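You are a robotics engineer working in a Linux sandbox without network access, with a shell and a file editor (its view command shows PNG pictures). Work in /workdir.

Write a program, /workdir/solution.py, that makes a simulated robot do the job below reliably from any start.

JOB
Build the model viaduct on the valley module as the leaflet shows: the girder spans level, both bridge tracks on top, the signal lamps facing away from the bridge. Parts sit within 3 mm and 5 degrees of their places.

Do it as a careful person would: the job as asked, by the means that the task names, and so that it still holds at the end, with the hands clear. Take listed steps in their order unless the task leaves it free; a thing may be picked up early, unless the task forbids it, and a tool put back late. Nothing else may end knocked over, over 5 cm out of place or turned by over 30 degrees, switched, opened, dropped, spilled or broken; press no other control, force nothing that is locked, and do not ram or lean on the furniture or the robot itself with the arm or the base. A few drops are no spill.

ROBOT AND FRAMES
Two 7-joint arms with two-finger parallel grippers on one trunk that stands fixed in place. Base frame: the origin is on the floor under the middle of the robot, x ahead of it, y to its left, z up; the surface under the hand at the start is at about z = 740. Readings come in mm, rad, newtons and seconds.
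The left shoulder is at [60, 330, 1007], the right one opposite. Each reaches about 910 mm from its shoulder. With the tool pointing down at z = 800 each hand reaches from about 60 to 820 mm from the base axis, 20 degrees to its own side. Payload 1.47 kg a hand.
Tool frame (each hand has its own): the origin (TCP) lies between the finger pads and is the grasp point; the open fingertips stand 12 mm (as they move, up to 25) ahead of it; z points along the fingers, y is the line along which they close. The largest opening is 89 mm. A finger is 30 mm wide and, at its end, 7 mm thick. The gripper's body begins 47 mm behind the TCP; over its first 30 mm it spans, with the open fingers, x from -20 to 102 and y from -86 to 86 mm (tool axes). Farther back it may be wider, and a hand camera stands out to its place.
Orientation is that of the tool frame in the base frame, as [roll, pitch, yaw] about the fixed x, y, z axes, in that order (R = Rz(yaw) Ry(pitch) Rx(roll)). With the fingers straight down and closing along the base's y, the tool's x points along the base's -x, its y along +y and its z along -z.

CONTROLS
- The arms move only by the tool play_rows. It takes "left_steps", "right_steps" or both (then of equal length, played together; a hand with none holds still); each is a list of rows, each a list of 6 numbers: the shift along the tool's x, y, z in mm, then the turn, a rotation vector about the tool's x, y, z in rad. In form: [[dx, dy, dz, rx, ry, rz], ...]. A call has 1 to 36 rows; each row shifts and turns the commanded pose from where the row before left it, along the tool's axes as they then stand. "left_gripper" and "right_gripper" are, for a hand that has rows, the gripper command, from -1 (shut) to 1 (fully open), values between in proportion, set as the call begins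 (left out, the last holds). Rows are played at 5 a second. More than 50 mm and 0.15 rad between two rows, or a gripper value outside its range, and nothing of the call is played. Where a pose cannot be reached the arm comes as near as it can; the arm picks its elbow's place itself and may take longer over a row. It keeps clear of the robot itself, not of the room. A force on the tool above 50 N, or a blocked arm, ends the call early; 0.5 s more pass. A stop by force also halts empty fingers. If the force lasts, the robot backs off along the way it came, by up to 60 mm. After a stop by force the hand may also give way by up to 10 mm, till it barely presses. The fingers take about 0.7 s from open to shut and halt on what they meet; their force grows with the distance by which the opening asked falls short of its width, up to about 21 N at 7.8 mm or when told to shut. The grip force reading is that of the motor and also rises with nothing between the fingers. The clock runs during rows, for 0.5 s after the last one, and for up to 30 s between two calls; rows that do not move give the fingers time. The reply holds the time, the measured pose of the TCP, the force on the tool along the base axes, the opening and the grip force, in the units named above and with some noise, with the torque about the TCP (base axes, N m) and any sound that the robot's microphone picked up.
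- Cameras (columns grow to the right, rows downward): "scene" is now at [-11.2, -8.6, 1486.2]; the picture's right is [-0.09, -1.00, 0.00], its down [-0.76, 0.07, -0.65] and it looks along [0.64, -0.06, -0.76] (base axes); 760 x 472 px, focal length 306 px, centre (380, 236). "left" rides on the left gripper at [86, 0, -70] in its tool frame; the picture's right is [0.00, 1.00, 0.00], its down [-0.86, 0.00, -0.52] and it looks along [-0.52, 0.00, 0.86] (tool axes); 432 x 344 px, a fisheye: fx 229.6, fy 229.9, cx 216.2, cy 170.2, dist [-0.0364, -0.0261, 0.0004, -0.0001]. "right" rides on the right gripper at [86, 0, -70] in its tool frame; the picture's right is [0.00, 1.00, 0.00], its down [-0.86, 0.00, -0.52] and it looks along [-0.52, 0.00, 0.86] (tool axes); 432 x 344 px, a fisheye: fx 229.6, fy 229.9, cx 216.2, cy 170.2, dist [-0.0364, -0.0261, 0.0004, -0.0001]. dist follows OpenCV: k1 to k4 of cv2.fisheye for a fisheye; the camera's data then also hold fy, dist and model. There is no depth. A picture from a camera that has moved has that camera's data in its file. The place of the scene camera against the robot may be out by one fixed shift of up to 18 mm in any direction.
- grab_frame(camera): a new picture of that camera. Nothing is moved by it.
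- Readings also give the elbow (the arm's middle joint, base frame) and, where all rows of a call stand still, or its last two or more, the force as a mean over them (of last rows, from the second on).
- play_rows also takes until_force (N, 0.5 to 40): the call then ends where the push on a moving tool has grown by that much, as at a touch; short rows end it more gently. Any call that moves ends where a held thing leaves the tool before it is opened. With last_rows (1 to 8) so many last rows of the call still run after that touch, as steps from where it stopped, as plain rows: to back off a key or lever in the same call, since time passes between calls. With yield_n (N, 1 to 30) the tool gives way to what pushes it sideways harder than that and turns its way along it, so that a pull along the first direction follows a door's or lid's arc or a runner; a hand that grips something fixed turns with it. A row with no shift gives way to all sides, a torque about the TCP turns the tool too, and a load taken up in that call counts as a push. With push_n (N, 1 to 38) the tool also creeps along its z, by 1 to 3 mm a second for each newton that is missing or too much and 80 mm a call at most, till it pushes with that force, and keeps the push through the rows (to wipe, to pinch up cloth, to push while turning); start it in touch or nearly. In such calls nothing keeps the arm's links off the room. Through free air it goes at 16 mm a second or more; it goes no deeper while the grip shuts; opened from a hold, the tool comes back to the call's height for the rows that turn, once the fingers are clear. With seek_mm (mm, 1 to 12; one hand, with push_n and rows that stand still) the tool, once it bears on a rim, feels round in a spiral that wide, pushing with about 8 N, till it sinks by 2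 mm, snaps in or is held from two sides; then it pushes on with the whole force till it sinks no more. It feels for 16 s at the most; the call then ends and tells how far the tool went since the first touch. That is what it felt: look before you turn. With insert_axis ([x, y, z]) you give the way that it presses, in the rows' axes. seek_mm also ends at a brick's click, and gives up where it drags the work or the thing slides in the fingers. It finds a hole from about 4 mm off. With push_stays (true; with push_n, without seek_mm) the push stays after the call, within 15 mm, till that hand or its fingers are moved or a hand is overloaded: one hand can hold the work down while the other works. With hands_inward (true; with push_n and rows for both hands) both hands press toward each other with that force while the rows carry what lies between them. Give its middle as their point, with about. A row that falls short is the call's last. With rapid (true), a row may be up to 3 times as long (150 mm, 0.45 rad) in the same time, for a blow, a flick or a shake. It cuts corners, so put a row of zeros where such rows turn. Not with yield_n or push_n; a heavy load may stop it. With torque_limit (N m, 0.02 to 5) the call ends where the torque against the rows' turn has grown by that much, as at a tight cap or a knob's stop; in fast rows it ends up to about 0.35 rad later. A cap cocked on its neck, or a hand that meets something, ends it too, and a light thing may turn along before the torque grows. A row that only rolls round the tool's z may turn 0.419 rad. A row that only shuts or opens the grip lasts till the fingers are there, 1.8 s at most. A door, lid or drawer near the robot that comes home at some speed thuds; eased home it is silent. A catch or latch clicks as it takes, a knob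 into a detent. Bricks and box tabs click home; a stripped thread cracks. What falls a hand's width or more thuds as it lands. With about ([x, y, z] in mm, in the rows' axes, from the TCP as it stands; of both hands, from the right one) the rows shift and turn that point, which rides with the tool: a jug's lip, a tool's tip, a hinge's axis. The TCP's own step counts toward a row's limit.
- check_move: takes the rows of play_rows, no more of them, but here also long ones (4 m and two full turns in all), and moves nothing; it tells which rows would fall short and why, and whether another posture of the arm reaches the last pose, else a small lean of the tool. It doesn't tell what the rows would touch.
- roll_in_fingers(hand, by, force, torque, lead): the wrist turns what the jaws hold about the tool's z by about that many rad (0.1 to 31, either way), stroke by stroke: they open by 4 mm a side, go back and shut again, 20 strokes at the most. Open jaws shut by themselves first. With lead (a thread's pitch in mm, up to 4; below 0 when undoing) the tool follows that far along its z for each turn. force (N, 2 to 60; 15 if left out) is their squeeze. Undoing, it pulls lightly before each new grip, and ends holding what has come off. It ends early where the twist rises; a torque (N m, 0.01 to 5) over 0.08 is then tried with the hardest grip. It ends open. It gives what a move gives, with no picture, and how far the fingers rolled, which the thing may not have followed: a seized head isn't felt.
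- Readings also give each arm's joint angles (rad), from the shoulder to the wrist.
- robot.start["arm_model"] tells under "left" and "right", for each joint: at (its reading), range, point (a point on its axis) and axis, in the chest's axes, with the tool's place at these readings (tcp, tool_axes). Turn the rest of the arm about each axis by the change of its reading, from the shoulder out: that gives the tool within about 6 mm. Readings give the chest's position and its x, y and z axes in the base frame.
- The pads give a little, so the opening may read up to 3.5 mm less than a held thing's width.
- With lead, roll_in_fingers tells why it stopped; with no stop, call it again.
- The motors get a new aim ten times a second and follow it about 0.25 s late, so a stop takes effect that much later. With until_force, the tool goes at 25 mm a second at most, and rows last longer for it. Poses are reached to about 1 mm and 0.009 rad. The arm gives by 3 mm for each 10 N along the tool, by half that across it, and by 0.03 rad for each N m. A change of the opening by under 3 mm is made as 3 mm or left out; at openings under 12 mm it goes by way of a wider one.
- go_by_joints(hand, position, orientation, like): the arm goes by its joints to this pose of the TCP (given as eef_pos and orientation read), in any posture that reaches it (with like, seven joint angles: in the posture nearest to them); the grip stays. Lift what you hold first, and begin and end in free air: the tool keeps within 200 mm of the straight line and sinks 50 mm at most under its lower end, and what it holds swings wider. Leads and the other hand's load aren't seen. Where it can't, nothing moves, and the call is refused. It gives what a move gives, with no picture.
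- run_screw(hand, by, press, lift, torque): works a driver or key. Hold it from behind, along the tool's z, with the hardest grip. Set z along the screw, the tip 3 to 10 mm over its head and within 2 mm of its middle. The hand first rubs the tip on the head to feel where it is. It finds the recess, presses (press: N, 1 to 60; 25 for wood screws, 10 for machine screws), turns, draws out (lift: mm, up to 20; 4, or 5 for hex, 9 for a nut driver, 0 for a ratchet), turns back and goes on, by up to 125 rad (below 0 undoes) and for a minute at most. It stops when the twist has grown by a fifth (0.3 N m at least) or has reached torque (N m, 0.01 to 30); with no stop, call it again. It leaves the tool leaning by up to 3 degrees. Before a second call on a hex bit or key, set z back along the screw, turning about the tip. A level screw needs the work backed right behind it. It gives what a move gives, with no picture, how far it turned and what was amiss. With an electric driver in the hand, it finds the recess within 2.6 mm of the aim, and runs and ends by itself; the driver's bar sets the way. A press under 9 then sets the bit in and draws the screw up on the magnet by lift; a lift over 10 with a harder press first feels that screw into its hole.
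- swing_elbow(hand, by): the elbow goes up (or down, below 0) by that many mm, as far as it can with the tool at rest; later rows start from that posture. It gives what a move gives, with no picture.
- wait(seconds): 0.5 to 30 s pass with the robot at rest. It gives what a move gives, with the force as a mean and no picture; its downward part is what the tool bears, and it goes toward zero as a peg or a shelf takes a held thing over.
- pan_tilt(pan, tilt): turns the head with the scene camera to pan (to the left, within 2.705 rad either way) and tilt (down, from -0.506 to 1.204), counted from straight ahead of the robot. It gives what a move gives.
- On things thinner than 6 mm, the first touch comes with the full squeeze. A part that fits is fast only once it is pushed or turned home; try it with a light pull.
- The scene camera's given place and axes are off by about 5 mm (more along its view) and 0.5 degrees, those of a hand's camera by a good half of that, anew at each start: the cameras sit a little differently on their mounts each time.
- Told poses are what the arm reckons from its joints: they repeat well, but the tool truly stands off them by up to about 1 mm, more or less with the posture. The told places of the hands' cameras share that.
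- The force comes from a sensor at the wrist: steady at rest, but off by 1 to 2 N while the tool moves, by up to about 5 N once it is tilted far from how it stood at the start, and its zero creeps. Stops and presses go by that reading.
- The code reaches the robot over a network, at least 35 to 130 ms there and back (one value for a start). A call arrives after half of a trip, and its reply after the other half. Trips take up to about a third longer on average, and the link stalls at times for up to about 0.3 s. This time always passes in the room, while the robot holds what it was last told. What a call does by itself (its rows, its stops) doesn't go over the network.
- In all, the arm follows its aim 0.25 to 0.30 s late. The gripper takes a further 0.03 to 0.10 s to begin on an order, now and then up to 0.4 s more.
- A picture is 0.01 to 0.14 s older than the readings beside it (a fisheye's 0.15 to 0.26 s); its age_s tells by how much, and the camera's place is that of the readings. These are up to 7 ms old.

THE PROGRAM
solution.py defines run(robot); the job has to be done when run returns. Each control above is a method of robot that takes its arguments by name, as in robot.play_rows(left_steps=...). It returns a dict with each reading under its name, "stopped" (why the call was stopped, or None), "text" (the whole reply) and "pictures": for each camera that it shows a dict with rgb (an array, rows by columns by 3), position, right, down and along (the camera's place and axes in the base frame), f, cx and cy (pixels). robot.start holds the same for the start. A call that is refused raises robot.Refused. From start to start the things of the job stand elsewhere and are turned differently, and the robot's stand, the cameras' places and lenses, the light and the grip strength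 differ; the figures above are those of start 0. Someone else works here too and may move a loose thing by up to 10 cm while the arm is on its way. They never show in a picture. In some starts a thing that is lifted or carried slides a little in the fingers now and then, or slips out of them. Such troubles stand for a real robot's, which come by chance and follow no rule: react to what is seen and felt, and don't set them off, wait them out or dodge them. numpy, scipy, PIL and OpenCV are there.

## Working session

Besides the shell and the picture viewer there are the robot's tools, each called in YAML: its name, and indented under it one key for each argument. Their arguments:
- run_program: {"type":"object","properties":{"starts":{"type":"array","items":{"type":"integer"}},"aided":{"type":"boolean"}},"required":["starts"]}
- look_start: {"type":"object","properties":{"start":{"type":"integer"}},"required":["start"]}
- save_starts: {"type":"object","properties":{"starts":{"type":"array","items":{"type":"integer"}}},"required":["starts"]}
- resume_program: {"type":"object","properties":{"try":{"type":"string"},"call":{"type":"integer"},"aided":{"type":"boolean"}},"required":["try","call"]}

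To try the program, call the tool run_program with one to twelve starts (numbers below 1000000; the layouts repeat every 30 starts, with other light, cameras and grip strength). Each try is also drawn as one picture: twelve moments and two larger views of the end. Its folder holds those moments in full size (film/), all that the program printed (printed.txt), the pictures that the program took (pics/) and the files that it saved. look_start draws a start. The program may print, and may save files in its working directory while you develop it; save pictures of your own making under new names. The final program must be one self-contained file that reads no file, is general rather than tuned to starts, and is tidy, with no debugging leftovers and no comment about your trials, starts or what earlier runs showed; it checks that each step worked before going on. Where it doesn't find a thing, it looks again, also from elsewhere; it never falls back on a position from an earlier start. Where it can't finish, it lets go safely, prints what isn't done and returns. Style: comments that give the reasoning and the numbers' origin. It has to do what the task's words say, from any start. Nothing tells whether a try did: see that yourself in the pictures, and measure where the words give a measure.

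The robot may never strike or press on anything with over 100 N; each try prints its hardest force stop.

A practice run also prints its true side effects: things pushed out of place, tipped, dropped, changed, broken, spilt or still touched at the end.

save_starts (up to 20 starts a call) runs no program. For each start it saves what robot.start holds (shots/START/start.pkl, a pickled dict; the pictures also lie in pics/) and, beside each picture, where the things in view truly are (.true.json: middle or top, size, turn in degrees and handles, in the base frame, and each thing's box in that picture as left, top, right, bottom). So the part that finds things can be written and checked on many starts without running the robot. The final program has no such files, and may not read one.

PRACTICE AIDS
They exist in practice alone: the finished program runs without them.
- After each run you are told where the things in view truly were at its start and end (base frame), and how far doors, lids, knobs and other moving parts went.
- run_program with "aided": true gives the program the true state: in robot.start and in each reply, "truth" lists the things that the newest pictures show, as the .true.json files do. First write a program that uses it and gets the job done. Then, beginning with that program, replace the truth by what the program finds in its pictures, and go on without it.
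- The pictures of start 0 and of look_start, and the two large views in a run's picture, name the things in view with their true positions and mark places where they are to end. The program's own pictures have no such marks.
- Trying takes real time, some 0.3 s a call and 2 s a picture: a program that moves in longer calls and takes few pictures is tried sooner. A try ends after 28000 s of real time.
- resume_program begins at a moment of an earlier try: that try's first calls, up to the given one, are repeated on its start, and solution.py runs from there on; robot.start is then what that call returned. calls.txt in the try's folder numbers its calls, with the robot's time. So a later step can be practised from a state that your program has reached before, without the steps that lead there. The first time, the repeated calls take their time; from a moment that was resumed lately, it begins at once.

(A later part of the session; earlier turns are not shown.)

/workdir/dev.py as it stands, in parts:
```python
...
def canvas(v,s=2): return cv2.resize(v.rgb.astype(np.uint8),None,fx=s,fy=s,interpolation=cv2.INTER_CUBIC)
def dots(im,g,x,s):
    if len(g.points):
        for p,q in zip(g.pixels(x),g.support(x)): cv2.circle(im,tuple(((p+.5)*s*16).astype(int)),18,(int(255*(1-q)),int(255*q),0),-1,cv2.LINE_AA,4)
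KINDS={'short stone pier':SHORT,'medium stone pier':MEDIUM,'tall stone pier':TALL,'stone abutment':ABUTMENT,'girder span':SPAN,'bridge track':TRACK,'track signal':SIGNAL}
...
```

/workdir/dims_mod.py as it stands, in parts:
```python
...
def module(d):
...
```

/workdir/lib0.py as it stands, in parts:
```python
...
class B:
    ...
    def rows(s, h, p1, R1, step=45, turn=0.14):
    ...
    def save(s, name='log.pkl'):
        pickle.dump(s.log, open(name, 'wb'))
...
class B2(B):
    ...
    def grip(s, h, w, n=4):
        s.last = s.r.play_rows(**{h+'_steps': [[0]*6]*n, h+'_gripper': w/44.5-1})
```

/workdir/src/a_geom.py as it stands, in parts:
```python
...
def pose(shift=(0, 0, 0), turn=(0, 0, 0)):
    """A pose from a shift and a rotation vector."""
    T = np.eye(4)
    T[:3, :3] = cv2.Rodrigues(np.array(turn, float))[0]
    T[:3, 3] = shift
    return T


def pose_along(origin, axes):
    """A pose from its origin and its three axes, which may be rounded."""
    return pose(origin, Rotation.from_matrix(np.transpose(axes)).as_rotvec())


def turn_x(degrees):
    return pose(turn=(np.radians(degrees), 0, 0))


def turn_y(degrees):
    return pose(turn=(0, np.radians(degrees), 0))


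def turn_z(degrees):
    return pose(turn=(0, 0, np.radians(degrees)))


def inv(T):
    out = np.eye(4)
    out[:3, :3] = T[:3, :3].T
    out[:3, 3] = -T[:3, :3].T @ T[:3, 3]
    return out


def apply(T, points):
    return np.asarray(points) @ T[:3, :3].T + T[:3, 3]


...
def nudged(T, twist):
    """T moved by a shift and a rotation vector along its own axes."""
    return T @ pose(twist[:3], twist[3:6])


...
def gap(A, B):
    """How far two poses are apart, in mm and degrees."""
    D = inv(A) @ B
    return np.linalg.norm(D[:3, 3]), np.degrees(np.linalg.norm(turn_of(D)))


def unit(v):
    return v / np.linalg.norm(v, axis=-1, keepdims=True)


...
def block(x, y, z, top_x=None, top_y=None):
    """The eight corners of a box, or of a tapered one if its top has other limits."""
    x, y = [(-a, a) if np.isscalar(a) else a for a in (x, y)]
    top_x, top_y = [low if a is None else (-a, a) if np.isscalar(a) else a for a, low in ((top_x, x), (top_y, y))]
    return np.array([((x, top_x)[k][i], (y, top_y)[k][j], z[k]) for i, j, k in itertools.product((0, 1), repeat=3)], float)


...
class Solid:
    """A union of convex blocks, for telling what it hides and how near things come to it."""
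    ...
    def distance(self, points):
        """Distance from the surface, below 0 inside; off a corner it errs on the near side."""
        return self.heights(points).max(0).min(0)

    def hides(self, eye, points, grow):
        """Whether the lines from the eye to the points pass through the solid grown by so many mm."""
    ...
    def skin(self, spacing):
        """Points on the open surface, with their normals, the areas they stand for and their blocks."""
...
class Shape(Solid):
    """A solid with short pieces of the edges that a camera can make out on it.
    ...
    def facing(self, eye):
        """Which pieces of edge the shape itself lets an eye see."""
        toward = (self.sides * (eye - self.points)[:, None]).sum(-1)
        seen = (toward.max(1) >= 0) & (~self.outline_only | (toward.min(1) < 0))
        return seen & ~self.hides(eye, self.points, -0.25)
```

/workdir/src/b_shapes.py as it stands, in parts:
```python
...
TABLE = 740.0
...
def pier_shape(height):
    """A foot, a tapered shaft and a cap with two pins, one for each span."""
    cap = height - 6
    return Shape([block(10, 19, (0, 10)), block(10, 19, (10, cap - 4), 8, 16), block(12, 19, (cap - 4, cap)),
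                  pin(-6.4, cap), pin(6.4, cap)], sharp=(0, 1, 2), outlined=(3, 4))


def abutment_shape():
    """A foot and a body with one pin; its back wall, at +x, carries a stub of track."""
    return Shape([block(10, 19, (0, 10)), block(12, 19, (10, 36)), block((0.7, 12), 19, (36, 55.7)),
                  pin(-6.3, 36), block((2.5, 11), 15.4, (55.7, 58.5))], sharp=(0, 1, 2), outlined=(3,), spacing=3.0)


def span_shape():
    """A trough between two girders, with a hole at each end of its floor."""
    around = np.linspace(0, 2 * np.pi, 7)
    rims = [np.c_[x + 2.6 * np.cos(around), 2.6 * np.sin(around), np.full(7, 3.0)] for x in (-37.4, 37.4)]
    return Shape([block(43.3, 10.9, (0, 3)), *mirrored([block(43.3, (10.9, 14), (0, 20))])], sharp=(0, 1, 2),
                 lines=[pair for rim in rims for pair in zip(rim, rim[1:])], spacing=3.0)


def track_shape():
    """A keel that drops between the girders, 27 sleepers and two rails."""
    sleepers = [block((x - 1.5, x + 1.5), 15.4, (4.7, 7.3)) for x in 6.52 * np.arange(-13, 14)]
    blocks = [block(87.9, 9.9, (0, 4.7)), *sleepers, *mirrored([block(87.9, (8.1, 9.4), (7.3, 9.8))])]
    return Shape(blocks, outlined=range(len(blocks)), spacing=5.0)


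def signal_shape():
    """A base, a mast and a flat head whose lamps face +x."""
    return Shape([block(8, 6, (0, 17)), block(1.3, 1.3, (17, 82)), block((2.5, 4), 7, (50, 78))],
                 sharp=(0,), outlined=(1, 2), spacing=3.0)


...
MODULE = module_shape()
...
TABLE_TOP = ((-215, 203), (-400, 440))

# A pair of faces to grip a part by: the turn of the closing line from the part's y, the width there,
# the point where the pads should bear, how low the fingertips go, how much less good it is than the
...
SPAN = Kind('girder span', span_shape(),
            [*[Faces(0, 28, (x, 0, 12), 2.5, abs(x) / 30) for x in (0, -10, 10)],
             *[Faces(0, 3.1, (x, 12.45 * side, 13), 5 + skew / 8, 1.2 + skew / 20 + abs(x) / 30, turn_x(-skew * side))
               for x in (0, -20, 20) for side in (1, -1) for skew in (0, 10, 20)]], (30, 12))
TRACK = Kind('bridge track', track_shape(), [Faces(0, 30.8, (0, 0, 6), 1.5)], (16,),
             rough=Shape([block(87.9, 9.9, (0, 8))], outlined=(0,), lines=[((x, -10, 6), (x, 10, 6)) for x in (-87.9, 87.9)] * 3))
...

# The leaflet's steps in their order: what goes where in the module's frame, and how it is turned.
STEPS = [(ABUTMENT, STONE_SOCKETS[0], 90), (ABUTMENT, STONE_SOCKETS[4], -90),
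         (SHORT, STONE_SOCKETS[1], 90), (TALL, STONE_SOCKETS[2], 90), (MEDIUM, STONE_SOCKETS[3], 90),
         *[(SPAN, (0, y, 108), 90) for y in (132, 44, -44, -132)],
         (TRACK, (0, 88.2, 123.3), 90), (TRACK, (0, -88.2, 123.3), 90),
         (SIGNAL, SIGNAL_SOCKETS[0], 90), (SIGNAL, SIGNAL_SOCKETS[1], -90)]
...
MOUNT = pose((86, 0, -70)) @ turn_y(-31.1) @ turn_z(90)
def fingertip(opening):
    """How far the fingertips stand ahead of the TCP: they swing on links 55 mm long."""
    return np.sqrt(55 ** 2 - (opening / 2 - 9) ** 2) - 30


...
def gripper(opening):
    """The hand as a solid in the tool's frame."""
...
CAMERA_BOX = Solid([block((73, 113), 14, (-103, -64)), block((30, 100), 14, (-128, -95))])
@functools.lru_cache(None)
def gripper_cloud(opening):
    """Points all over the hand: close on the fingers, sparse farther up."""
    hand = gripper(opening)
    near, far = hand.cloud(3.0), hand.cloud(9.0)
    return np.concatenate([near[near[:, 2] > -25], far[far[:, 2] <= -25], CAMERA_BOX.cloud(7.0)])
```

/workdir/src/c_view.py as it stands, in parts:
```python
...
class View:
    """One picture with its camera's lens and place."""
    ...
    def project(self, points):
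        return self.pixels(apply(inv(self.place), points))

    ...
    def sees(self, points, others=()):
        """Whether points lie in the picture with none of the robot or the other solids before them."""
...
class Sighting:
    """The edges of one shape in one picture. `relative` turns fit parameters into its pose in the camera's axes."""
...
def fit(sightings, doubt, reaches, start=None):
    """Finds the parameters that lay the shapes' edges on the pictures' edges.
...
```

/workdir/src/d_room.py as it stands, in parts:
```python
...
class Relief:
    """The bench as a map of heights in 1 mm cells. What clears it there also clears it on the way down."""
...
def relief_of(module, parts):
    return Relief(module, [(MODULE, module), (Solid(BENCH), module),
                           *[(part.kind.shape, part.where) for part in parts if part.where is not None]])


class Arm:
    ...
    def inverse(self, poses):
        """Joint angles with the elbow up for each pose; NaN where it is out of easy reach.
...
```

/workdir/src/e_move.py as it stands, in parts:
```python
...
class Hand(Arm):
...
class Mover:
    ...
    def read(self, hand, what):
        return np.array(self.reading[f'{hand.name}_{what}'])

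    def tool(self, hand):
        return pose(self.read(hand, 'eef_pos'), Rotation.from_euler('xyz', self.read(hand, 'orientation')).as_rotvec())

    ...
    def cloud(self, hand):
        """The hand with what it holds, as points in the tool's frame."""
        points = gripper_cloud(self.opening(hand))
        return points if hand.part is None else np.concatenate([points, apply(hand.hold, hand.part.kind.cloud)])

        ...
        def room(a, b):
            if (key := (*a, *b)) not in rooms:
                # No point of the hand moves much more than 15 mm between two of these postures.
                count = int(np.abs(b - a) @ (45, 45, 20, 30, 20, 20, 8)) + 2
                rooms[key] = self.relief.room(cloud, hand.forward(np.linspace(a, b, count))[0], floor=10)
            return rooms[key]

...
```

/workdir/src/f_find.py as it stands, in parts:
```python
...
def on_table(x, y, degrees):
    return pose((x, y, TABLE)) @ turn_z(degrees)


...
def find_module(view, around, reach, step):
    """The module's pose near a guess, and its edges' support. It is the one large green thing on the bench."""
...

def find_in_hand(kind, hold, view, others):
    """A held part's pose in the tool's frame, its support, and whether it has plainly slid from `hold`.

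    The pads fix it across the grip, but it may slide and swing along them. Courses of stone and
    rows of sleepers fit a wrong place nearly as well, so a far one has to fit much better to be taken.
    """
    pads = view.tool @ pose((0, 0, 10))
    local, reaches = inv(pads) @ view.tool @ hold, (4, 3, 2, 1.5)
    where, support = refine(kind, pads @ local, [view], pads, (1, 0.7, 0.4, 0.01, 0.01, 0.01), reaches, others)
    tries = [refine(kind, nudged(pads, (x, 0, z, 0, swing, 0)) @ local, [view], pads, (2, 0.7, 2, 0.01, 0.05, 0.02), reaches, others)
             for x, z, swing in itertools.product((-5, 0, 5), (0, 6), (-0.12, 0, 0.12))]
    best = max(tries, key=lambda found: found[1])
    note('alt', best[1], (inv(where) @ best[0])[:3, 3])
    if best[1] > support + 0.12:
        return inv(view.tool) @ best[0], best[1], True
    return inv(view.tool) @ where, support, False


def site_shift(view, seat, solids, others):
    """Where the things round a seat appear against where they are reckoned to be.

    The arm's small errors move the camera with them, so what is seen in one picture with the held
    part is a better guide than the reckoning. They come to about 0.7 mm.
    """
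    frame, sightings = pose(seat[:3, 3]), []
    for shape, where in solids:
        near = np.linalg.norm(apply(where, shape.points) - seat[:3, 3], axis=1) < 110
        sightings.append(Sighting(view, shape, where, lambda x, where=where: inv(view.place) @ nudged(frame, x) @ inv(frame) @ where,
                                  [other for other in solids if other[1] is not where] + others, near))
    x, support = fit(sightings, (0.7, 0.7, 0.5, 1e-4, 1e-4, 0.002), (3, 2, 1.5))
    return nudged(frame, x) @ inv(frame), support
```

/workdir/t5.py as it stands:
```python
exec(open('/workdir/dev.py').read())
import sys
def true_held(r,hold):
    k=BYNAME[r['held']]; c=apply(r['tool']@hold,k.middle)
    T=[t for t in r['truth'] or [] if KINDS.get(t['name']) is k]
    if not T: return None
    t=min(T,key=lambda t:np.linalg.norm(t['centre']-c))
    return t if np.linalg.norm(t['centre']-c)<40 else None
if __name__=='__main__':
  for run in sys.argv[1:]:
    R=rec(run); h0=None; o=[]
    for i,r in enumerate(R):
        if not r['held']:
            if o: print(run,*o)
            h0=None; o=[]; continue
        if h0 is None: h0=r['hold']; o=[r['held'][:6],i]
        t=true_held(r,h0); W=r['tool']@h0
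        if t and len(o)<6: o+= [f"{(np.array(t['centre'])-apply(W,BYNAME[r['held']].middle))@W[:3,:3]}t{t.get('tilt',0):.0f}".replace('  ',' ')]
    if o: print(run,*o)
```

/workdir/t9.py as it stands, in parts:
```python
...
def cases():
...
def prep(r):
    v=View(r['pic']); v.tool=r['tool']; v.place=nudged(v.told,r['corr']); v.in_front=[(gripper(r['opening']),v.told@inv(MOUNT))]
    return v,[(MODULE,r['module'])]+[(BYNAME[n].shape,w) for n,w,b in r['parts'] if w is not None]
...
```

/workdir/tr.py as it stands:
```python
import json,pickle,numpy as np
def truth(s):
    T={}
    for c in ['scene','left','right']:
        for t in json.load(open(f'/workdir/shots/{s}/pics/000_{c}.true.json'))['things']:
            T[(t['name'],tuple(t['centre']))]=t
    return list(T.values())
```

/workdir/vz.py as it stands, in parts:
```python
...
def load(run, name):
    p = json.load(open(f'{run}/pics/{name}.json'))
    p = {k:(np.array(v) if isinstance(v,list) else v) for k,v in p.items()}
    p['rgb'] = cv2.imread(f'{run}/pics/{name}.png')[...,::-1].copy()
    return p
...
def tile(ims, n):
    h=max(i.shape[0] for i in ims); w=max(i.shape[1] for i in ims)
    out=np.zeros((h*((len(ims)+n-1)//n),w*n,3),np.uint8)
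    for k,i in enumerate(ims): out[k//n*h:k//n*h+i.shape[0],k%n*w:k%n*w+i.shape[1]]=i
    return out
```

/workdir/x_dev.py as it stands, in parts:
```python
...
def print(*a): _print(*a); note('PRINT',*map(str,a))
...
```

```bash
cd /workdir && python3 - <<'E'
import re
s=open('src/f_find.py').read()
a=s.index('def find_in_hand'); b=s.index('def site_shift')
s=s[:a]+'''def find_in_hand(kind, hold, view, others, P=dict(n=30,pen=2.5,h0=(1.2,0.7,0.5,0.01,0.012,0.01),h1=(2.2,0.7,1.8,0.01,0.05,0.015))):
    """A held part's pose in the tool's frame, its support, and whether it has plainly slid from `hold`.

    The pads fix it across the grip, but it may sink some mm and shift or swing along them. Courses
    of stone and rows of sleepers fit a wrong place nearly as well, so a slide has to fit much better to be believed.
    """
    across = view.tool[:3, 1]
    along = unit(np.cross(across, (0, 0, -1)))
    pads = pose_along(apply(view.tool, (0, 0, 10)), [along, across, np.cross(along, across)])
    local, tries = inv(pads) @ view.tool @ hold, []
    sighting = Sighting(view, kind.shape, view.tool @ hold, None, others)
    slides = [(x, 0, z, 0, swing, 0) for x, z, swing in itertools.product((-2.5, 0, 2.5), (-1, 2), (-0.05, 0, 0.05))]
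    for sunk, doubt, odds, starts in ((0, P['h0'], 0, [None]), (2.5, P['h1'], -P['pen'], slides)):
        frame = pads @ pose((0, 0, sunk))
        sighting.relative = lambda x, back=inv(view.place) @ frame: nudged(back, x) @ local
        for start in starts:
            x, support = fit([sighting], doubt, (3, 2, 1.5, 1.5), start)
            tries.append((odds + P['n'] * support - ((x / doubt) ** 2).sum() / 2, inv(view.tool) @ nudged(frame, x) @ local, support, sunk > 0))
    return max(tries, key=lambda found: found[0])[1:]


'''+s[b:]
open('src/f_find.py','w').write(s)
E
cat > t10.py <<'E'
exec(open('/workdir/t9.py').read().split("if __name__=='__main__':\n    C")[0])
C=cases(); rng=np.random.default_rng(0)
P=dict(n=30,pen=2.5,h0=(1.2,0.7,0.5,0.01,0.012,0.01),h1=(2.2,0.7,1.8,0.01,0.05,0.015)); P.update(eval('dict('+(sys.argv[1] if len(sys.argv)>1 else '')+')'))
res=collections.defaultdict(list); t=time.time()
for r in C:
    k=BYNAME[r['held']]; v,O=prep(r); W=v.tool@r['hold']
    h,s,slid=find_in_hand(k,r['hold'],v,O,P); d=apply(v.tool@h,k.middle)-apply(W,k.middle)
    real=np.linalg.norm(r['d'])>2.2 or r['tilt']>1
    if (real or slid) and len(sys.argv)<3: print(r['run'],r['i'],r['held'],'true',r['d'],r['tilt'],'est',d,round(gap(h,r['hold'])[1],1),round(s,2),slid)
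    if real: continue
    res[k.name,'fa'].append(slid)
    for _ in range(2):
        across=v.tool[:3,1]; along=unit(np.cross(across,(0,0,-1))); pads=pose_along(apply(v.tool,(0,0,10)),[along,across,np.cross(along,across)])
        S=pads@pose((rng.uniform(-3,3),0,rng.uniform(1,4.5)),(0,rng.uniform(-.07,.07),0))@inv(pads)
        h2,s2,sl=find_in_hand(k,inv(v.tool)@inv(S)@v.tool@h,v,O,P); D=inv(h)@h2
        res[k.name,'e'].append([np.linalg.norm(D[:2,3]),abs(D[2,3]),gap(h,h2)[1]])
for k in BYNAME:
    e=np.array(res[k,'e']); print(k[:8],'fa',sum(res[k,'fa']),len(res[k,'fa']),'med',np.median(e,0),'p90',np.percentile(e,90,0),'xy>1.5: %.2f z>2: %.2f'%((e[:,0]>1.5).mean(),(e[:,1]>2).mean()))
print(time.time()-t)
E
OMP_NUM_THREADS=1 python3 t10.py
```

```text
015_start2 22 abutment true [ 0.3 -2.   1.7] 0 est [ 0.1 -2.2  1.5] 0.2 0.86 True
016_start3 23 abutment true [-0.1 -2.2  0.6] 0 est [ 0.6 -1.6  0.1] 0.7 0.79 False
016_start3 24 abutment true [-0.4 -1.8  1.6] 2 est [ 0.5 -1.3  0.2] 0.7 0.76 False
016_start3 25 abutment true [-1.  -2.6  1. ] 2 est [ 0.3 -1.4  0.2] 0.6 0.79 False
017_start2 47 girder span true [-0.4  0.2 -3.9] 0 est [ 0.   0.3 -2.9] 0.8 0.7 True
017_start2 48 girder span true [ 0.  -0.1 -4.2] 0 est [ 0.3 -0.1 -3.5] 0.1 0.68 True
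017_start2 49 girder span true [-0.2  0.3 -4.3] 0 est [-0.1 -0.  -2.6] 0.6 0.72 True
017_start3 23 abutment true [-1.1 -2.7  1.6] 0 est [ 0.3 -1.1  0.4] 0.5 0.79 False
017_start3 24 abutment true [-0.9 -2.   1.3] 0 est [ 0.4 -1.1  0.4] 0.4 0.79 False
017_start3 29 abutment true [-0.5  1.2  1.1] 0 est [ 0.  -0.5 -2. ] 0.1 0.71 True
017_start3 30 abutment true [-0.7  0.9  1.8] 2 est [-0.1 -0.5 -2.1] 0.2 0.72 True
017_start3 62 tall pier true [-1.8 -1.4 -0.4] 1 est [-0.3 -1.2 -0. ] 0.5 0.81 False
017_start3 63 tall pier true [-2.  -1.2 -0.6] 1 est [-0.3 -1.  -0.4] 0.5 0.73 False
017_start3 101 bridge track true [-0.7  1.8 -1.4] 1 est [-0.1 -0.   0.1] 0.8 0.85 False
017_start3 103 bridge track true [-1.1  1.2 -1.5] 0 est [ 0.  -0.   0.2] 0.7 0.85 False
017_start3 107 signal true [-0.9 -1.9 -1.5] 0 est [ 0.2 -1.4 -0.4] 0.3 0.71 False
017_start5 24 abutment true [-0.5 -0.3  0.5] 0 est [-0.9  0.5 -2.7] 0.4 0.74 True
017_start5 25 abutment true [-0.3  0.3  0.8] 7 est [-1.1  0.4  0.2] 0.3 0.66 False
017_start5 38 abutment true [ 0.3  2.9 -1.5] 3 est [-0.3  1.   0.2] 0.7 0.72 False
017_start5 39 abutment true [-0.4  3.3 -1.9] 3 est [-0.1  0.7  0. ] 1.0 0.71 False
017_start6 55 abutment true [-0.2 -0.3 -1.2] 2 est [ 0.8  1.1 -0.1] 0.3 0.76 False
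017_start6 56 abutment true [ 0.2 -0.5 -1.3] 2 est [ 0.6  1.3 -0.1] 0.1 0.74 False
017_start6 70 medium pier true [-0.8 -2.1 -3.6] 4 est [ 0.1 -0.3 -4.9] 1.4 0.76 True
017_start6 71 medium pier true [-0.1 -2.7 -4.3] 10 est [-0.  -0.6 -4.8] 1.4 0.75 True
017_start6 72 medium pier true [-0.  -3.  -3.5] 10 est [ 0.1  1.  -3. ] 0.4 0.76 True
017_start8 103 bridge track true [ 0.3 -0.9 -1. ] 0 est [-0.8 -0.7 -0.8] 0.2 0.89 True
017_start8 104 bridge track true [-0.3 -0.2 -1.1] 1 est [-0.9 -0.4 -0.4] 0.1 0.9 True
017_start8 109 signal true [-0.8 -2.1  0.3] 0 est [-0.4 -0.9 -0.1] 0.6 0.69 False
017_start8 110 signal true [-1.2 -2.1  0.2] 0 est [-0.5 -1.1 -0.1] 0.6 0.69 False
short pi fa 0 16 med [0.1 0.2 0.3] p90 [0.4 1.1 1. ] xy>1.5: 0.00 z>2: 0.03
medium p fa 0 14 med [0.3 0.4 0.3] p90 [2.5 1.6 1.9] xy>1.5: 0.25 z>2: 0.11
tall pie fa 0 15 med [0.1 0.2 0.4] p90 [2.5 0.4 1.4] xy>1.5: 0.13 z>2: 0.00
abutment fa 2 39 med [0.3 0.4 0.5] p90 [1.5 1.3 1.7] xy>1.5: 0.10 z>2: 0.04
girder s fa 0 73 med [0.1 0.3 0.2] p90 [0.5 1.3 1.6] xy>1.5: 0.01 z>2: 0.04
bridge t fa 2 21 med [0. 0. 0.] p90 [0.4 0.1 0.2] xy>1.5: 0.02 z>2: 0.05
signal fa 0 21 med [1.1 1.9 1.1] p90 [3.6 4.2 3.6] xy>1.5: 0.36 z>2: 0.48
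44.16620206832886
```

```bash
cd /workdir && cat > t11.py <<'E'
exec(open('/workdir/t9.py').read().split("if __name__=='__main__':\n    C")[0])
C=[r for r in cases() if r['held']=='signal' and r['n']==2][:8]; ims=[]
for r in C:
    k=BYNAME[r['held']]; v,O=prep(r); h,s,_=find_in_hand(k,r['hold'],v,O); W=v.tool@h
    for over in (0,1):
        im=canvas(v,4)
        if over: dots(im,Sighting(v,k.shape,W,lambda x:inv(v.place)@W,O),None,4)
        c=(v.project(apply(W,[0,0,52]))*4).astype(int); ims.append(np.ascontiguousarray(im[c[1]-190:c[1]+190,c[0]-80:c[0]+80][::-1,::-1]))
vz.save('a',vz.tile(ims,8))
E
python3 t11.py
```

```text
(no output)
```

View /workdir/v/a.png

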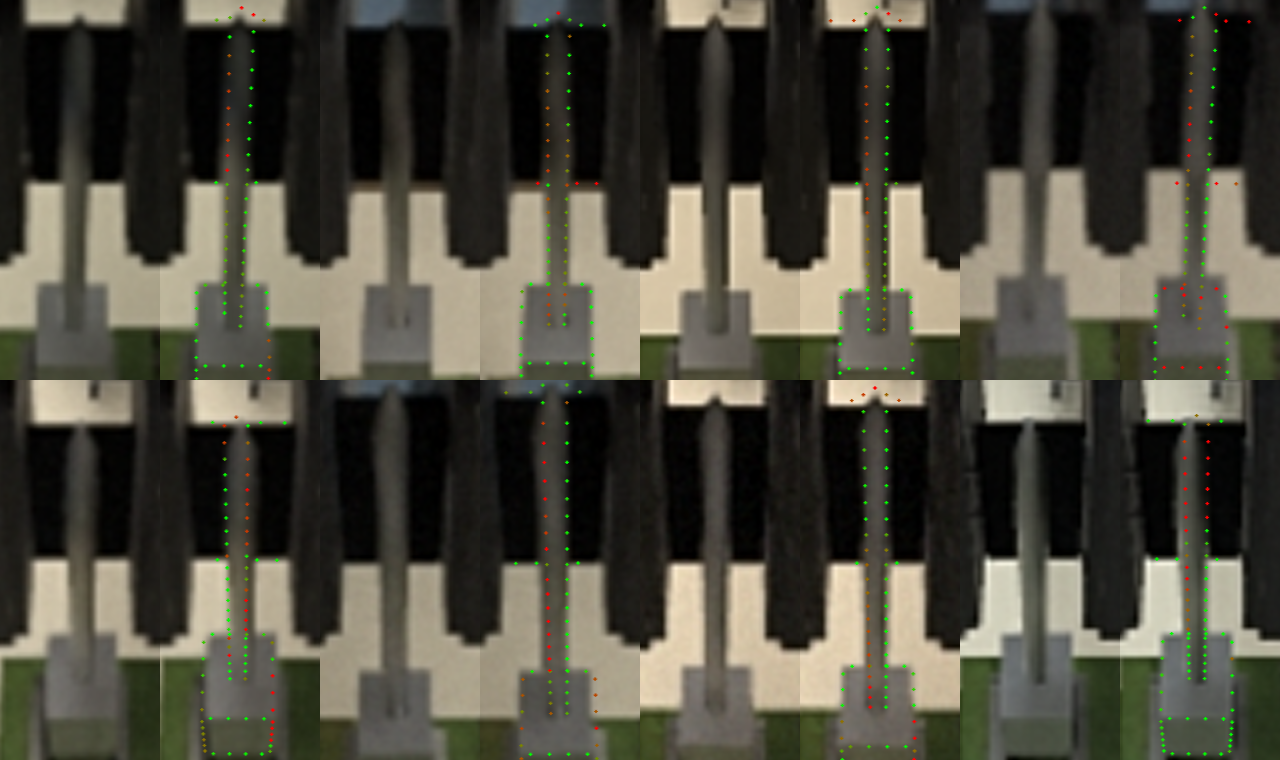

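```bash
cd /workdir && export OMP_NUM_THREADS=1; (python3 t10.py "n=60" q > o0 &  python3 t10.py "n=100,pen=3" q > o1; wait); cat o0 o1
```

```text
short pi fa 0 16 med [0.1 0.2 0.2] p90 [0.3 0.6 0.9] xy>1.5: 0.00 z>2: 0.00
medium p fa 2 14 med [0.2 0.3 0.2] p90 [2.2 0.8 1.5] xy>1.5: 0.25 z>2: 0.00
tall pie fa 1 15 med [0.1 0.2 0.2] p90 [0.3 0.4 0.7] xy>1.5: 0.03 z>2: 0.00
abutment fa 2 39 med [0.3 0.3 0.4] p90 [1.3 1.1 1.7] xy>1.5: 0.09 z>2: 0.01
girder s fa 0 73 med [0.1 0.2 0.2] p90 [0.4 0.9 0.7] xy>1.5: 0.00 z>2: 0.01
bridge t fa 4 21 med [0. 0. 0.] p90 [0.3 0.1 0.2] xy>1.5: 0.02 z>2: 0.00
signal fa 2 21 med [0.4 0.9 0.5] p90 [1.1 1.9 1.3] xy>1.5: 0.05 z>2: 0.10
44.66799998283386
short pi fa 0 16 med [0.1 0.2 0.2] p90 [0.3 0.6 0.9] xy>1.5: 0.00 z>2: 0.00
medium p fa 2 14 med [0.3 0.4 0.3] p90 [2.4 0.9 1.6] xy>1.5: 0.32 z>2: 0.00
tall pie fa 2 15 med [0.1 0.2 0.2] p90 [0.3 0.5 0.5] xy>1.5: 0.00 z>2: 0.00
abutment fa 5 39 med [0.3 0.3 0.4] p90 [1.4 0.9 1.6] xy>1.5: 0.06 z>2: 0.01
girder s fa 0 73 med [0.1 0.2 0.2] p90 [0.4 0.8 0.7] xy>1.5: 0.00 z>2: 0.00
bridge t fa 4 21 med [0. 0. 0.] p90 [0.3 0.1 0.2] xy>1.5: 0.02 z>2: 0.00
signal fa 2 21 med [0.4 0.9 0.5] p90 [1.  1.9 1.2] xy>1.5: 0.02 z>2: 0.10
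45.24718403816223
```

```bash
cd /workdir && sed -i 's/P=dict(n=30,pen/P=dict(n=60,pen/' src/f_find.py && cat > t12.py <<'E'
exec(open('/workdir/t9.py').read().split("if __name__=='__main__':\n    C")[0])
C=cases(); rng=np.random.default_rng(0); rows=[]
for r in C:
    k=BYNAME[r['held']]
    if k in(SPAN,TRACK) or np.linalg.norm(r['d'])>2.2 or r['tilt']>1: continue
    v,O=prep(r); h,s,slid=find_in_hand(k,r['hold'],v,O); W=v.tool@h; E=[]
    for _ in range(4):
        across=v.tool[:3,1]; along=unit(np.cross(across,(0,0,-1))); pads=pose_along(apply(v.tool,(0,0,10)),[along,across,np.cross(along,across)])
        S=pads@pose((rng.uniform(-3,3),0,rng.uniform(1,4.5)),(0,rng.uniform(-.07,.07),0))@inv(pads)
        h2,s2,sl=find_in_hand(k,inv(v.tool)@inv(S)@v.tool@h,v,O); E.append(np.linalg.norm((inv(h)@h2)[:2,3]))
    g=Sighting(v,k.shape,W,None,O); eye=apply(inv(W),v.place[:3,3])
    rows.append((k.name[:3],round(np.hypot(*eye[:2])),int((g.points[:,2]<11).sum()),round(float(np.mean(E)),1)))
for kk in('sho','med','tal','abu','sig'): print(kk,*[f'{a}/{b}:{c}' for n,a,b,c in sorted(rows) if n==kk])
E
OMP_NUM_THREADS=1 python3 t12.py
```

```text
sho 32/14:0.0 32/14:0.1 70/9:0.3 70/9:1.2 85/14:0.1 85/14:0.1 85/14:0.2 85/14:0.2 89/14:0.1 90/14:0.0 96/14:0.2 96/14:0.2 100/14:0.2 101/14:0.1 102/14:0.1 103/14:0.3
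med 23/9:0.8 53/9:0.9 53/9:1.1 53/9:1.4 53/9:2.8 85/9:0.3 85/9:0.9 86/9:0.9 86/9:1.1 99/9:0.1 99/9:0.1 110/9:1.7 117/13:0.1 118/14:0.3
tal 71/9:1.0 72/9:0.1 85/14:0.1 85/14:0.2 88/14:0.1 90/14:0.3 95/14:0.1 96/14:0.1 96/14:0.1 102/14:0.1 102/14:0.1 102/14:0.1 103/14:0.2 111/14:0.3 112/14:0.2
abu 23/13:0.1 24/13:0.0 24/13:0.1 24/13:0.1 75/30:0.1 76/0:1.0 78/0:1.1 78/0:1.2 78/0:1.3 78/30:0.0 78/30:0.1 78/30:0.4 79/0:1.1 79/30:0.0 80/0:0.9 80/0:1.2 80/30:0.1 81/0:0.7 81/30:0.1 81/30:0.2 81/30:0.2 82/0:1.2 82/0:1.2 85/0:1.8 93/28:0.7 93/28:0.9 94/28:0.6 94/29:0.8 95/29:2.8 95/30:0.2 96/32:0.4 100/15:0.3 109/32:0.4 109/32:0.4 109/32:0.4 110/15:0.2 125/32:0.3 125/32:0.5 125/32:0.6
sig 47/12:0.2 47/12:0.2 48/12:0.3 67/12:0.5 67/12:0.7 68/12:0.9 68/12:0.9 81/12:0.5 81/12:0.9 82/12:0.8 82/12:0.9 83/12:0.6 83/12:0.8 83/12:1.1 85/12:0.3 85/12:0.3 85/12:0.4 87/12:0.3 87/12:1.0 88/12:0.6 88/12:0.7
```

```bash
cd /workdir && cp -r src src_v1 && python3 - <<'E'
s=open('src/b_shapes.py').read()
a=s.index('# A pair of faces to grip'); b=s.index("# The leaflet's steps")
s=s[:a]+'''X, Y, Z = np.eye(3)

# A pair of faces to grip a part by: the closing line, the width there, the point where the pads
# should bear, how far the fingertips go below that, how much less good it is than the best pair,
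# and a turn about that point by which the hand comes in askew.
Faces = collections.namedtuple('Faces', 'across width bearing depth cost skew', defaults=(0, np.eye(4)))


def askew(faces):
    """Close by the wall the hand fits only when turned a little; the pads then swivel the part."""
    return [faces._replace(cost=faces.cost + abs(degrees) / 5, skew=turn_z(degrees)) for degrees in (0, -12, 12, -24, 24)]


UPRIGHT = [np.eye(4)]
ON_END, ON_SIDE, OVERTURNED = [turn_y(90), turn_y(-90)], [turn_x(90), turn_x(-90)], [turn_x(180)]


class Kind:
    """A kind of part.

    `pauses` are the heights over its seat at which it is lined up anew: about 5 mm above where it
    enters between its neighbours and above where it enters the seat itself. `turns` are the turns
    about z that leave it the same. `rests` are the ways it can lie on the table, by the number of
    moves that it takes to right it. `rough` is its shape as seen from afar.
    """

    def __init__(self, name, shape, faces, pauses, turns=(0, 180), rests=(UPRIGHT, ON_END + ON_SIDE), rough=None):
        self.name, self.shape, self.faces, self.pauses, self.turns, self.rests = name, shape, faces, pauses, turns, rests
        self.rough = rough or shape
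        self.corners = shape.blocks.reshape(-1, 3)
        self.low, self.high = self.corners.min(0), self.corners.max(0)
        self.middle = (self.low + self.high) / 2
        self.hull = Solid([block(*zip(self.low, self.high))])
        self.cloud = self.hull.cloud(5.0)


def pier_kind(name, height):
    # Only the cap has parallel sides; with the tips 17 mm under its middle, it lies well within the pads.
    cap = (0, 0, height - 8)
    return Kind(name, pier_shape(height), [Faces(Y, 38, cap, 17), Faces(X, 24, cap, 17, 0.3), *askew(Faces(X, 24, cap, 10, 1.5))], (15,))


SHORT, MEDIUM, TALL = pier_kind('short pier', 68), pier_kind('medium pier', 84), pier_kind('tall pier', 100)
# The bank stands 3 mm behind an abutment, so the 30 mm wide pads sit toward its front. A high grip
# on its back wall gets it out from between other things.
ABUTMENT = Kind('abutment', abutment_shape(),
                [Faces(Y, 38, (-4, 0, 30), 14), Faces(Y, 38, (-8, 0, 30), 14, 0.3), Faces(X, 24, (0, 0, 26), 12, 0.6),
                 *askew(Faces(Y, 38, (6, 0, 46), 10, 1.5)), Faces(X, 11.3, (6.4, 0, 50), 7, 1.5)], (15,), (0,))
# Close by the module there is room only to pinch a span's outer girder, leaning away from the module.
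# On its side it is gripped from floor to girders and stood on end, and from there it is laid down upright.
SPAN = Kind('girder span', span_shape(),
            [*[Faces(Y, 28, (x, 0, 12), 9.5, abs(x) / 30) for x in (0, -10, 10, -25, 25)],
             *[Faces(Z, 20, (x, 0, 10), 11, abs(x) / 30) for x in (0, -20, 20)],
             *[Faces(Y, 3.1, (x, 12.45 * side, 13), 8 - skew / 8, 1.2 + skew / 20 + abs(x) / 30, turn_x(-skew * side))
               for x in (0, -20, 20) for side in (1, -1) for skew in (0, 10, 20)]], (30, 12), rests=(UPRIGHT, ON_END, ON_SIDE + OVERTURNED))
TRACK = Kind('bridge track', track_shape(), [Faces(Y, 30.8, (x, 0, 6), 4.5, abs(x) / 15) for x in (0, -26, 26)], (16,), rests=(UPRIGHT, OVERTURNED),
             rough=Shape([block(87.9, 9.9, (0, 8))], outlined=(0,), lines=[((x, -10, 6), (x, 10, 6)) for x in (-87.9, 87.9)] * 3))
SIGNAL = Kind('signal', signal_shape(),
              [Faces(Y, 14, (3, 0, 64), 16), Faces(X, 5.3, (1.3, 0, 66), 11, 1.5), *[Faces(way, 2.6, (0, 0, 35), 6, 2) for way in (X, Y)]], (14,), (0,))

'''+s[b:]
s=s.replace("block(1.3, 1.3, (17, 82))","block(1.3, 1.3, (17, 81))")
open('src/b_shapes.py','w').write(s)
E
cat > src/g_plan.py <<'E'


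# ---------------------------------------------------------------- choosing hands and grips

# `onset` is the tool's pose in the part's frame as the fingers shut, `tool` once they have squared the part up.
Grip = collections.namedtuple('Grip', 'onset tool width opening cost')
Move = collections.namedtuple('Move', 'cost part hand grip goal seated', defaults=[None] * 5)

CARRY = 115     # the tallest part stands 100 mm high


class Part:
    def __init__(self, kind, where):
        self.kind = kind
        self.where = where      # None while it is held
        self.step = None        # the step of the leaflet that it fulfils

    @property
    def middle(self):
        return apply(self.where, self.kind.middle)


@functools.lru_cache(None)
def grips_from(kind, up):
    """The ways to take a part that has this side up: by each pair of faces, the camera on either side, the hand leaning or not."""
    found, up = [], unit(np.array(up))
    for faces, side in itertools.product(kind.faces, (1, -1)):
        if abs(faces.across @ up) > 0.6:
            continue
        along = unit(np.cross(up, faces.across * side))
        plumb = pose_along((0, 0, 0), [along, faces.across * side, np.cross(along, faces.across * side)])
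        pad = np.array([(a, 0, fingertip(faces.width) - b) for a in range(-15, 16) for b in range(36)])
        skew = pose(faces.bearing) @ faces.skew @ inv(pose(faces.bearing))
        # The lower fingertip stays 1.5 mm above what the part lies on.
        most = ((faces.bearing - kind.corners) @ up).max() - 1.5 - abs(faces.across @ up) * (faces.width / 2 + 12)
        depths = [(min(faces.depth, most), 0)] + [(5, 1.5)] * int(up[2] < 1 and min(faces.depth, most) > 8)
        for (depth, dearer), lean in itertools.product(depths, (0, 10, -10, 20, -20, 30, -30, 45, -45, 60, -60)):
            if depth < 2.5:
                continue
            points = apply(turn_y(lean), pad)
            bears = points[np.abs(points[:, 2].max() - depth - points[:, 2]) < 1.5].mean(0)
            tool = pose(faces.bearing) @ plumb @ pose((-bears[0], 0, depth - points[:, 2].max())) @ turn_y(lean)
            if kind.shape.distance(apply(tool, gripper_cloud(round(faces.width + 1), -30))).min() < 0:
                continue
            # 7 mm of play on each side is ample; 4 mm gets in beside a close neighbour; a tilted part needs more.
            for play, tighter in ((7 + 20 * abs(faces.across @ up), 0), (4, 0.8)):
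                opening = round(faces.width + 2 * play + 30 * abs(faces.skew[0, 1]))
                if opening >= 14:
                    found.append(Grip(skew @ tool, tool, faces.width, opening, faces.cost + dearer + tighter))
    return found


def grips(kind, where):
    """The grips that suit a part as it lies, and those that suit it upright."""
    return grips_from(kind, (0, 0, 1)) + ([] if where[2, 2] > 0.999 else grips_from(kind, tuple(where[2, :3].round(2))))


def from_above(tools):
    """Whether the hand leans by 65 degrees at most, and its closing line by 35."""
    return (tools[..., 2, 2] < -0.42) & (np.abs(tools[..., 2, 1]) < 0.58)


def release_opening(grip):
    """4 mm of play on each side. Under 12 mm the fingers would go by way of a wider opening."""
    return round(max(14, grip.width + 8))


def height_of(cloud, where):
    return apply(where, cloud)[:, 2].min() - TABLE


def approach_height(kind, where):
    """How far above its place a carried part arrives: over the standing parts, and on the module over its banks."""
    height = height_of(kind.cloud, where)
    return CARRY if height < 5 else max(35, 142 - height)


def lying_over(kind, where, parts):
    """The parts that are in the way of lifting a part from a pose or lowering it there."""
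    points, normals, _, _ = kind.shape.skin(3.0)
    # Pins and girders reach up to 5.5 mm into what rests on them.
    points = apply(where, points[normals @ where[2, :3] < -0.5]) + (0, 0, 6.5)
    return [part for part in parts if part.kind.shape.hides(
        apply(inv(part.where), points[0] + 1e4 * Z), apply(inv(part.where), points), -0.5).sum() > 1]


def cheapest(moves):
    return min([Move(np.inf), *moves], key=lambda move: move.cost)


class Planner:
    """Prices the ways to move a part. Tight room, a stretched arm, a leaning hand and a poor view cost more."""

    def __init__(self, hands, module, parts, part):
        self.hands, self.module, self.part, self.kind = hands, module, part, part.kind
        self.relief = relief_of(module, [other for other in parts if other is not part])
        if holder := next((hand for hand in hands if hand.part is part), None):
            self.grips = [holder.grip._replace(tool=inv(holder.hold))]
            self.fetch = np.array([[0 if hand is holder else np.inf] for hand in hands])
            self.level = len(self.kind.rests) - 1
        else:
            options, itself = grips(self.kind, part.where), Relief(module, [(self.kind.shape, part.where)])
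            fetch = self.access(options, part.where, True)
            best = [g for g in np.argsort(fetch.min(0)) if np.isfinite(fetch[:, g].min())
                    and itself.room(gripper_cloud(options[g].opening), part.where @ options[g].onset)[0] >= 0]
            self.fetch, self.grips = fetch[:, best], [options[g] for g in best]
            self.level = np.argmax([max(rest[2, :3] @ part.where[2, :3] for rest in rests) for rests in self.kind.rests])
        self.tools = np.reshape([grip.tool for grip in self.grips], (-1, 4, 4))

    def access(self, options, where, picking, seated=False):
        """What it costs each hand to take or leave the part at a pose with each grip; infinite where it can't."""
        costs = np.full((len(self.hands), len(options)), np.inf)
        tools = where @ np.reshape([grip.onset if picking else grip.tool for grip in options], (-1, 4, 4))
        clouds = [gripper_cloud(grip.opening if picking else release_opening(grip)) for grip in options]
        rooms = np.array([self.relief.room(cloud, tool, floor=1)[0] if from_above(tool) else -1 for cloud, tool in zip(clouds, tools)])
        free = np.flatnonzero(rooms >= 2)
        if not len(free):
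            return costs
        raised = tools[free]
        raised[:, 2, 3] += [max(40, CARRY - height_of(clouds[g], tools[g])) for g in free] if picking else approach_height(self.kind, where)
        for hand, row in zip(self.hands, costs):
            joints = hand.inverse(np.r_[tools[free], raised]).reshape(2, -1, 7)
            row[free] = np.where(np.abs(joints[0] - joints[1]).max(1) < 1,
                                 np.maximum(0, (1.1 - joints[..., 3].min(0)) / 0.4) ** 2 + 0.6 * np.abs(joints[..., 2]).max(0), np.inf)
        for g in np.flatnonzero(np.isfinite(costs).any(0)):
            costs[:, g] += (4 / rooms[g]) ** 2 + 2 * np.arccos(-tools[g, 2, 2].clip(-1, 1)) ** 2 + options[g].cost * picking
            if seated:
                costs[:, g] += 6 / (3 + self.foot_in_view(where @ pose((0, 0, self.kind.pauses[-1])), options[g]))
        return costs

    def foot_in_view(self, where, grip):
        """How many pieces of the edges of the part's foot the hand's own camera sees."""
        eye = (grip.tool @ MOUNT)[:3, 3]
        foot = self.kind.rough.points[self.kind.rough.facing(eye) & (self.kind.rough.points[:, 2] < 11)]
        return (~MODULE.hides(apply(inv(self.module) @ where, eye), apply(inv(self.module) @ where, foot), 0)).sum() if len(foot) else 0

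    def to(self, goal, seated):
        """The cheapest single move to a pose."""
        usable = np.flatnonzero(from_above(goal @ self.tools))[:100]
        costs = self.fetch[:, usable] + self.access([self.grips[g] for g in usable], goal, False, seated)
        return cheapest(Move(cost, self.part, self.hands[h], self.grips[usable[g]], goal, seated) for (h, g), cost in np.ndenumerate(costs))

    def spots(self, rest, avoid):
        """Poses on the bare table with room all round. Straight ahead of the robot both hands reach well, so those come first."""
        rest = pose((0, 0, -apply(rest, self.kind.cloud)[:, 2].min())) @ pose(-apply(rest, self.kind.middle) * (1, 1, 0)) @ rest
        places = [self.module @ pose((x, y, 0)) for x in range(-185, 120, 25) for y in range(-360, 361, 40)]
        for place in sorted(places, key=lambda place: np.linalg.norm(place[:2, 3] - (450, 0))):
            if all(np.linalg.norm(place[:2, 3] - point[:2]) > 120 for point in avoid):
                for spot in (place @ turn_z(degrees) @ rest for degrees in range(0, 360, 45)):
                    if (apply(self.relief.back @ spot, self.kind.cloud)[:, 0].min() > TABLE_TOP[0][0] + 12
                            and self.relief.room(self.kind.cloud, spot)[0] == Relief.MOST):
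                        yield spot

    def by_way_of(self, rest, goals, seated, avoid):
        """The first of two moves that bring the part to one of the goals, with it lying so on the table in between."""
        options = [grip for grip in grips(self.kind, rest) if grip.cost < 2.1 and from_above(rest @ grip.onset)]
        arrive = np.min([self.access(options, goal, False, seated) for goal in goals], 0) if goals else np.zeros((2, len(options)))
        order = np.argsort(arrive.min(0) + [grip.cost for grip in options])[:40]
        options, arrive, best = [options[g] for g in order], arrive[:, order], Move(np.inf)
        if not from_above(rest @ self.tools).any() or np.isinf(arrive.min()):
            return best
        for count, spot in enumerate(itertools.islice(self.spots(rest, avoid), 320)):
            first = self.to(spot, False)
            if first.cost < best.cost:
                best = cheapest([best, first._replace(cost=first.cost + (self.access(options, spot, True) + arrive).min())])
            if best.cost < self.fetch.min() + arrive.min() + 0.5 + count / 10:
                break
        return best

    def to_table(self, seats=(), avoid=()):
        """A move to the table that brings the part nearer to a seat: upright if it can be, else lying more handily than now."""
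        goals = list(seats)
        for level, rests in enumerate(self.kind.rests[:self.level + 1]):
            best = cheapest(self.by_way_of(rest, goals, level == 0, avoid) for rest in rests)
            if np.isfinite(best.cost):
                break
            goals = [spot for rest in rests for spot in itertools.islice(self.spots(rest, avoid), 0, 120, 7)]
        return best

    def toward(self, seat):
        """The next move toward a seat: straight there, unless a new grip or the other hand would do much better."""
        seats = [seat @ turn_z(degrees) for degrees in self.kind.turns]
        move = cheapest(self.to(goal, True) for goal in seats)
        if move.cost > 3 and self.grips:
            relay = self.to_table(seats)
            # A makeshift grip is worse for seating than for setting down.
            if np.isinf(move.cost) or relay.cost + 1 < move.cost + move.grip.cost and relay.goal[2, 2] > 0.99:
                return relay
        return move
E
python3 - <<'E'
s=open('/workdir/src/b_shapes.py').read()
s=s.replace('''def gripper_cloud(opening):
    """Points all over the hand: close on the fingers, sparse farther up."""
    hand = gripper(opening)
    near, far = hand.cloud(3.0), hand.cloud(9.0)
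    return np.concatenate([near[near[:, 2] > -25], far[far[:, 2] <= -25], CAMERA_BOX.cloud(7.0)])''','''def gripper_cloud(opening, up_to=-np.inf):
    """Points over the hand from its tips up to a tool's z: close on the fingers, sparse farther up."""
    hand = gripper(opening)
    near, far = hand.cloud(3.0), hand.cloud(9.0)
    points = np.concatenate([near[near[:, 2] > -25], far[far[:, 2] <= -25], CAMERA_BOX.cloud(7.0)])
    return points[points[:, 2] > up_to]''')
open('/workdir/src/b_shapes.py','w').write(s)
E
cat > t2.py <<'E'
exec(open('/workdir/dev.py').read())
import tr,sys
def layout(s):
    st=pickle.load(open(f'shots/{s}/start.pkl','rb'))
    W,_=find_module(View(st['pictures']['scene']),on_table(600,0,0),250,10)
    M=on_table(round((W[0,3]-547)/50)*50+547,round((W[1,3]+40)/50)*50-40,0)
    return st,M,[Part(KINDS[t['name']],on_table(*t['centre'][:2],t['yaw'])) for t in tr.truth(s) if t['name'] in KINDS]
def desc(m):
    if not np.isfinite(m.cost): return 'X'
    return f"{m.part.kind.name[:3]}{m.hand.name[0]}{m.grip.width:.0f}/{np.degrees(np.arccos(-(m.part.where@m.grip.tool)[2,2].clip(-1,1))):.0f}:{m.cost:.1f}"+('' if m.seated else 'T')+(f"G{gap(m.grip.tool,m.grip.onset)[1]:.0f}" if gap(m.grip.tool,m.grip.onset)[1]>1 else '')
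if __name__=='__main__':
  for s in range(int(sys.argv[1]),30,2):
    st,M,parts=layout(s); hands=[Hand(st,n) for n in('left','right')]; o=[]; t=time.time()
    for n,(kind,at,turn) in enumerate(STEPS):
        seat=M@pose(at)@turn_z(turn)
        c=sorted([p for p in parts if p.kind is kind and p.step is None],key=lambda p:-p.where[1,3])
        if not c: o.append('-'); continue
        assert not lying_over(kind,seat,[p for p in parts if p is not c[0]]),n
        for _ in range(3):
            m=Planner(hands,M,parts,c[0]).toward(seat); o.append(desc(m) if m.cost>3.2 or not m.seated else '.')
            if m.seated or not np.isfinite(m.cost): break
            c[0].where=m.goal
        c[0].where=seat; c[0].step=n
    print(s,*o,round(time.time()-t))
E
export OMP_NUM_THREADS=1; (python3 t2.py 0 > o0 2>&1 & python3 t2.py 1 > o1 2>&1; wait); cat o0 o1
```

```text
0 . abur24/10:4.3T . . . . . . . . . . . . 4
2 . . . . . . . . . . . . . 3
4 . abur38/20:1.7T . . . . . . . . . . . . 4
6 . abur24/20:2.4T . . . medl38/10:1.0T . . . . . . . . sigr5/20:3.7T . 4
8 . . . . . . . . . . . . . 3
10 abul38/10:1.6T . . . . . . . . . . . . . 4
12 abul24/10:2.5T . . . . . . . . . . . . . 4
14 abul38/10:1.6T . . . . . . . . . . . . . 4
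16 abul38/10:2.8T . . . . . . . . . . . . . 4
18 . abur24/10:2.0T . . . . . . . . . . . . 4
20 abul24/20:2.8T . . . . . . . . . . . . . 4
22 abul38/10:1.8T . abur38/10:1.5T . . . . girl3/10:3.6TG10 . . . . . . . . 6
24 abul38/10:3.4T . abur38/10:1.4T . . . . . . . . . . . . 4
26 abul24/0:2.0T . . . . medl24/10:1.8T . . . . . . . . . 4
28 abul38/0:2.8T . . . . . . . . . . . . . 4
1 . abur38/10:1.4T . . . . . . . . . . . . 4
3 . . . . . . . . . . . . . 3
5 . . . . medl24/60:8.4T . . . . . . . . . 4
7 abul24/10:2.1T . abur11/10:3.0T . . . . . . . girr28/20:1.9T . . . . . 6
9 abul38/45:3.7T . . . . . . . . . . . . . 5
11 abul24/0:2.0T . abur38/10:1.3T . . . . . . . . . . . . 4
13 . abur38/0:3.3T . . . . . . . . . . . . 4
15 . . . . . . . . . . . . . 4
17 . abur24/0:2.0T . . . . . . . . . . . . 4
19 abul24/10:3.5T . abur38/0:2.6T . . . . . . . . . . . . 5
21 . abur38/20:3.5T . . . . . . . . . . . . 4
23 . abur38/20:5.9TG12 . . . . . . . . . . . . 4
25 . . . . . . . . . . . . . 4
27 . abur38/30:2.8T . . . . . . . . . . . . 4
29 . . . . . . . . . . . . . 3
```

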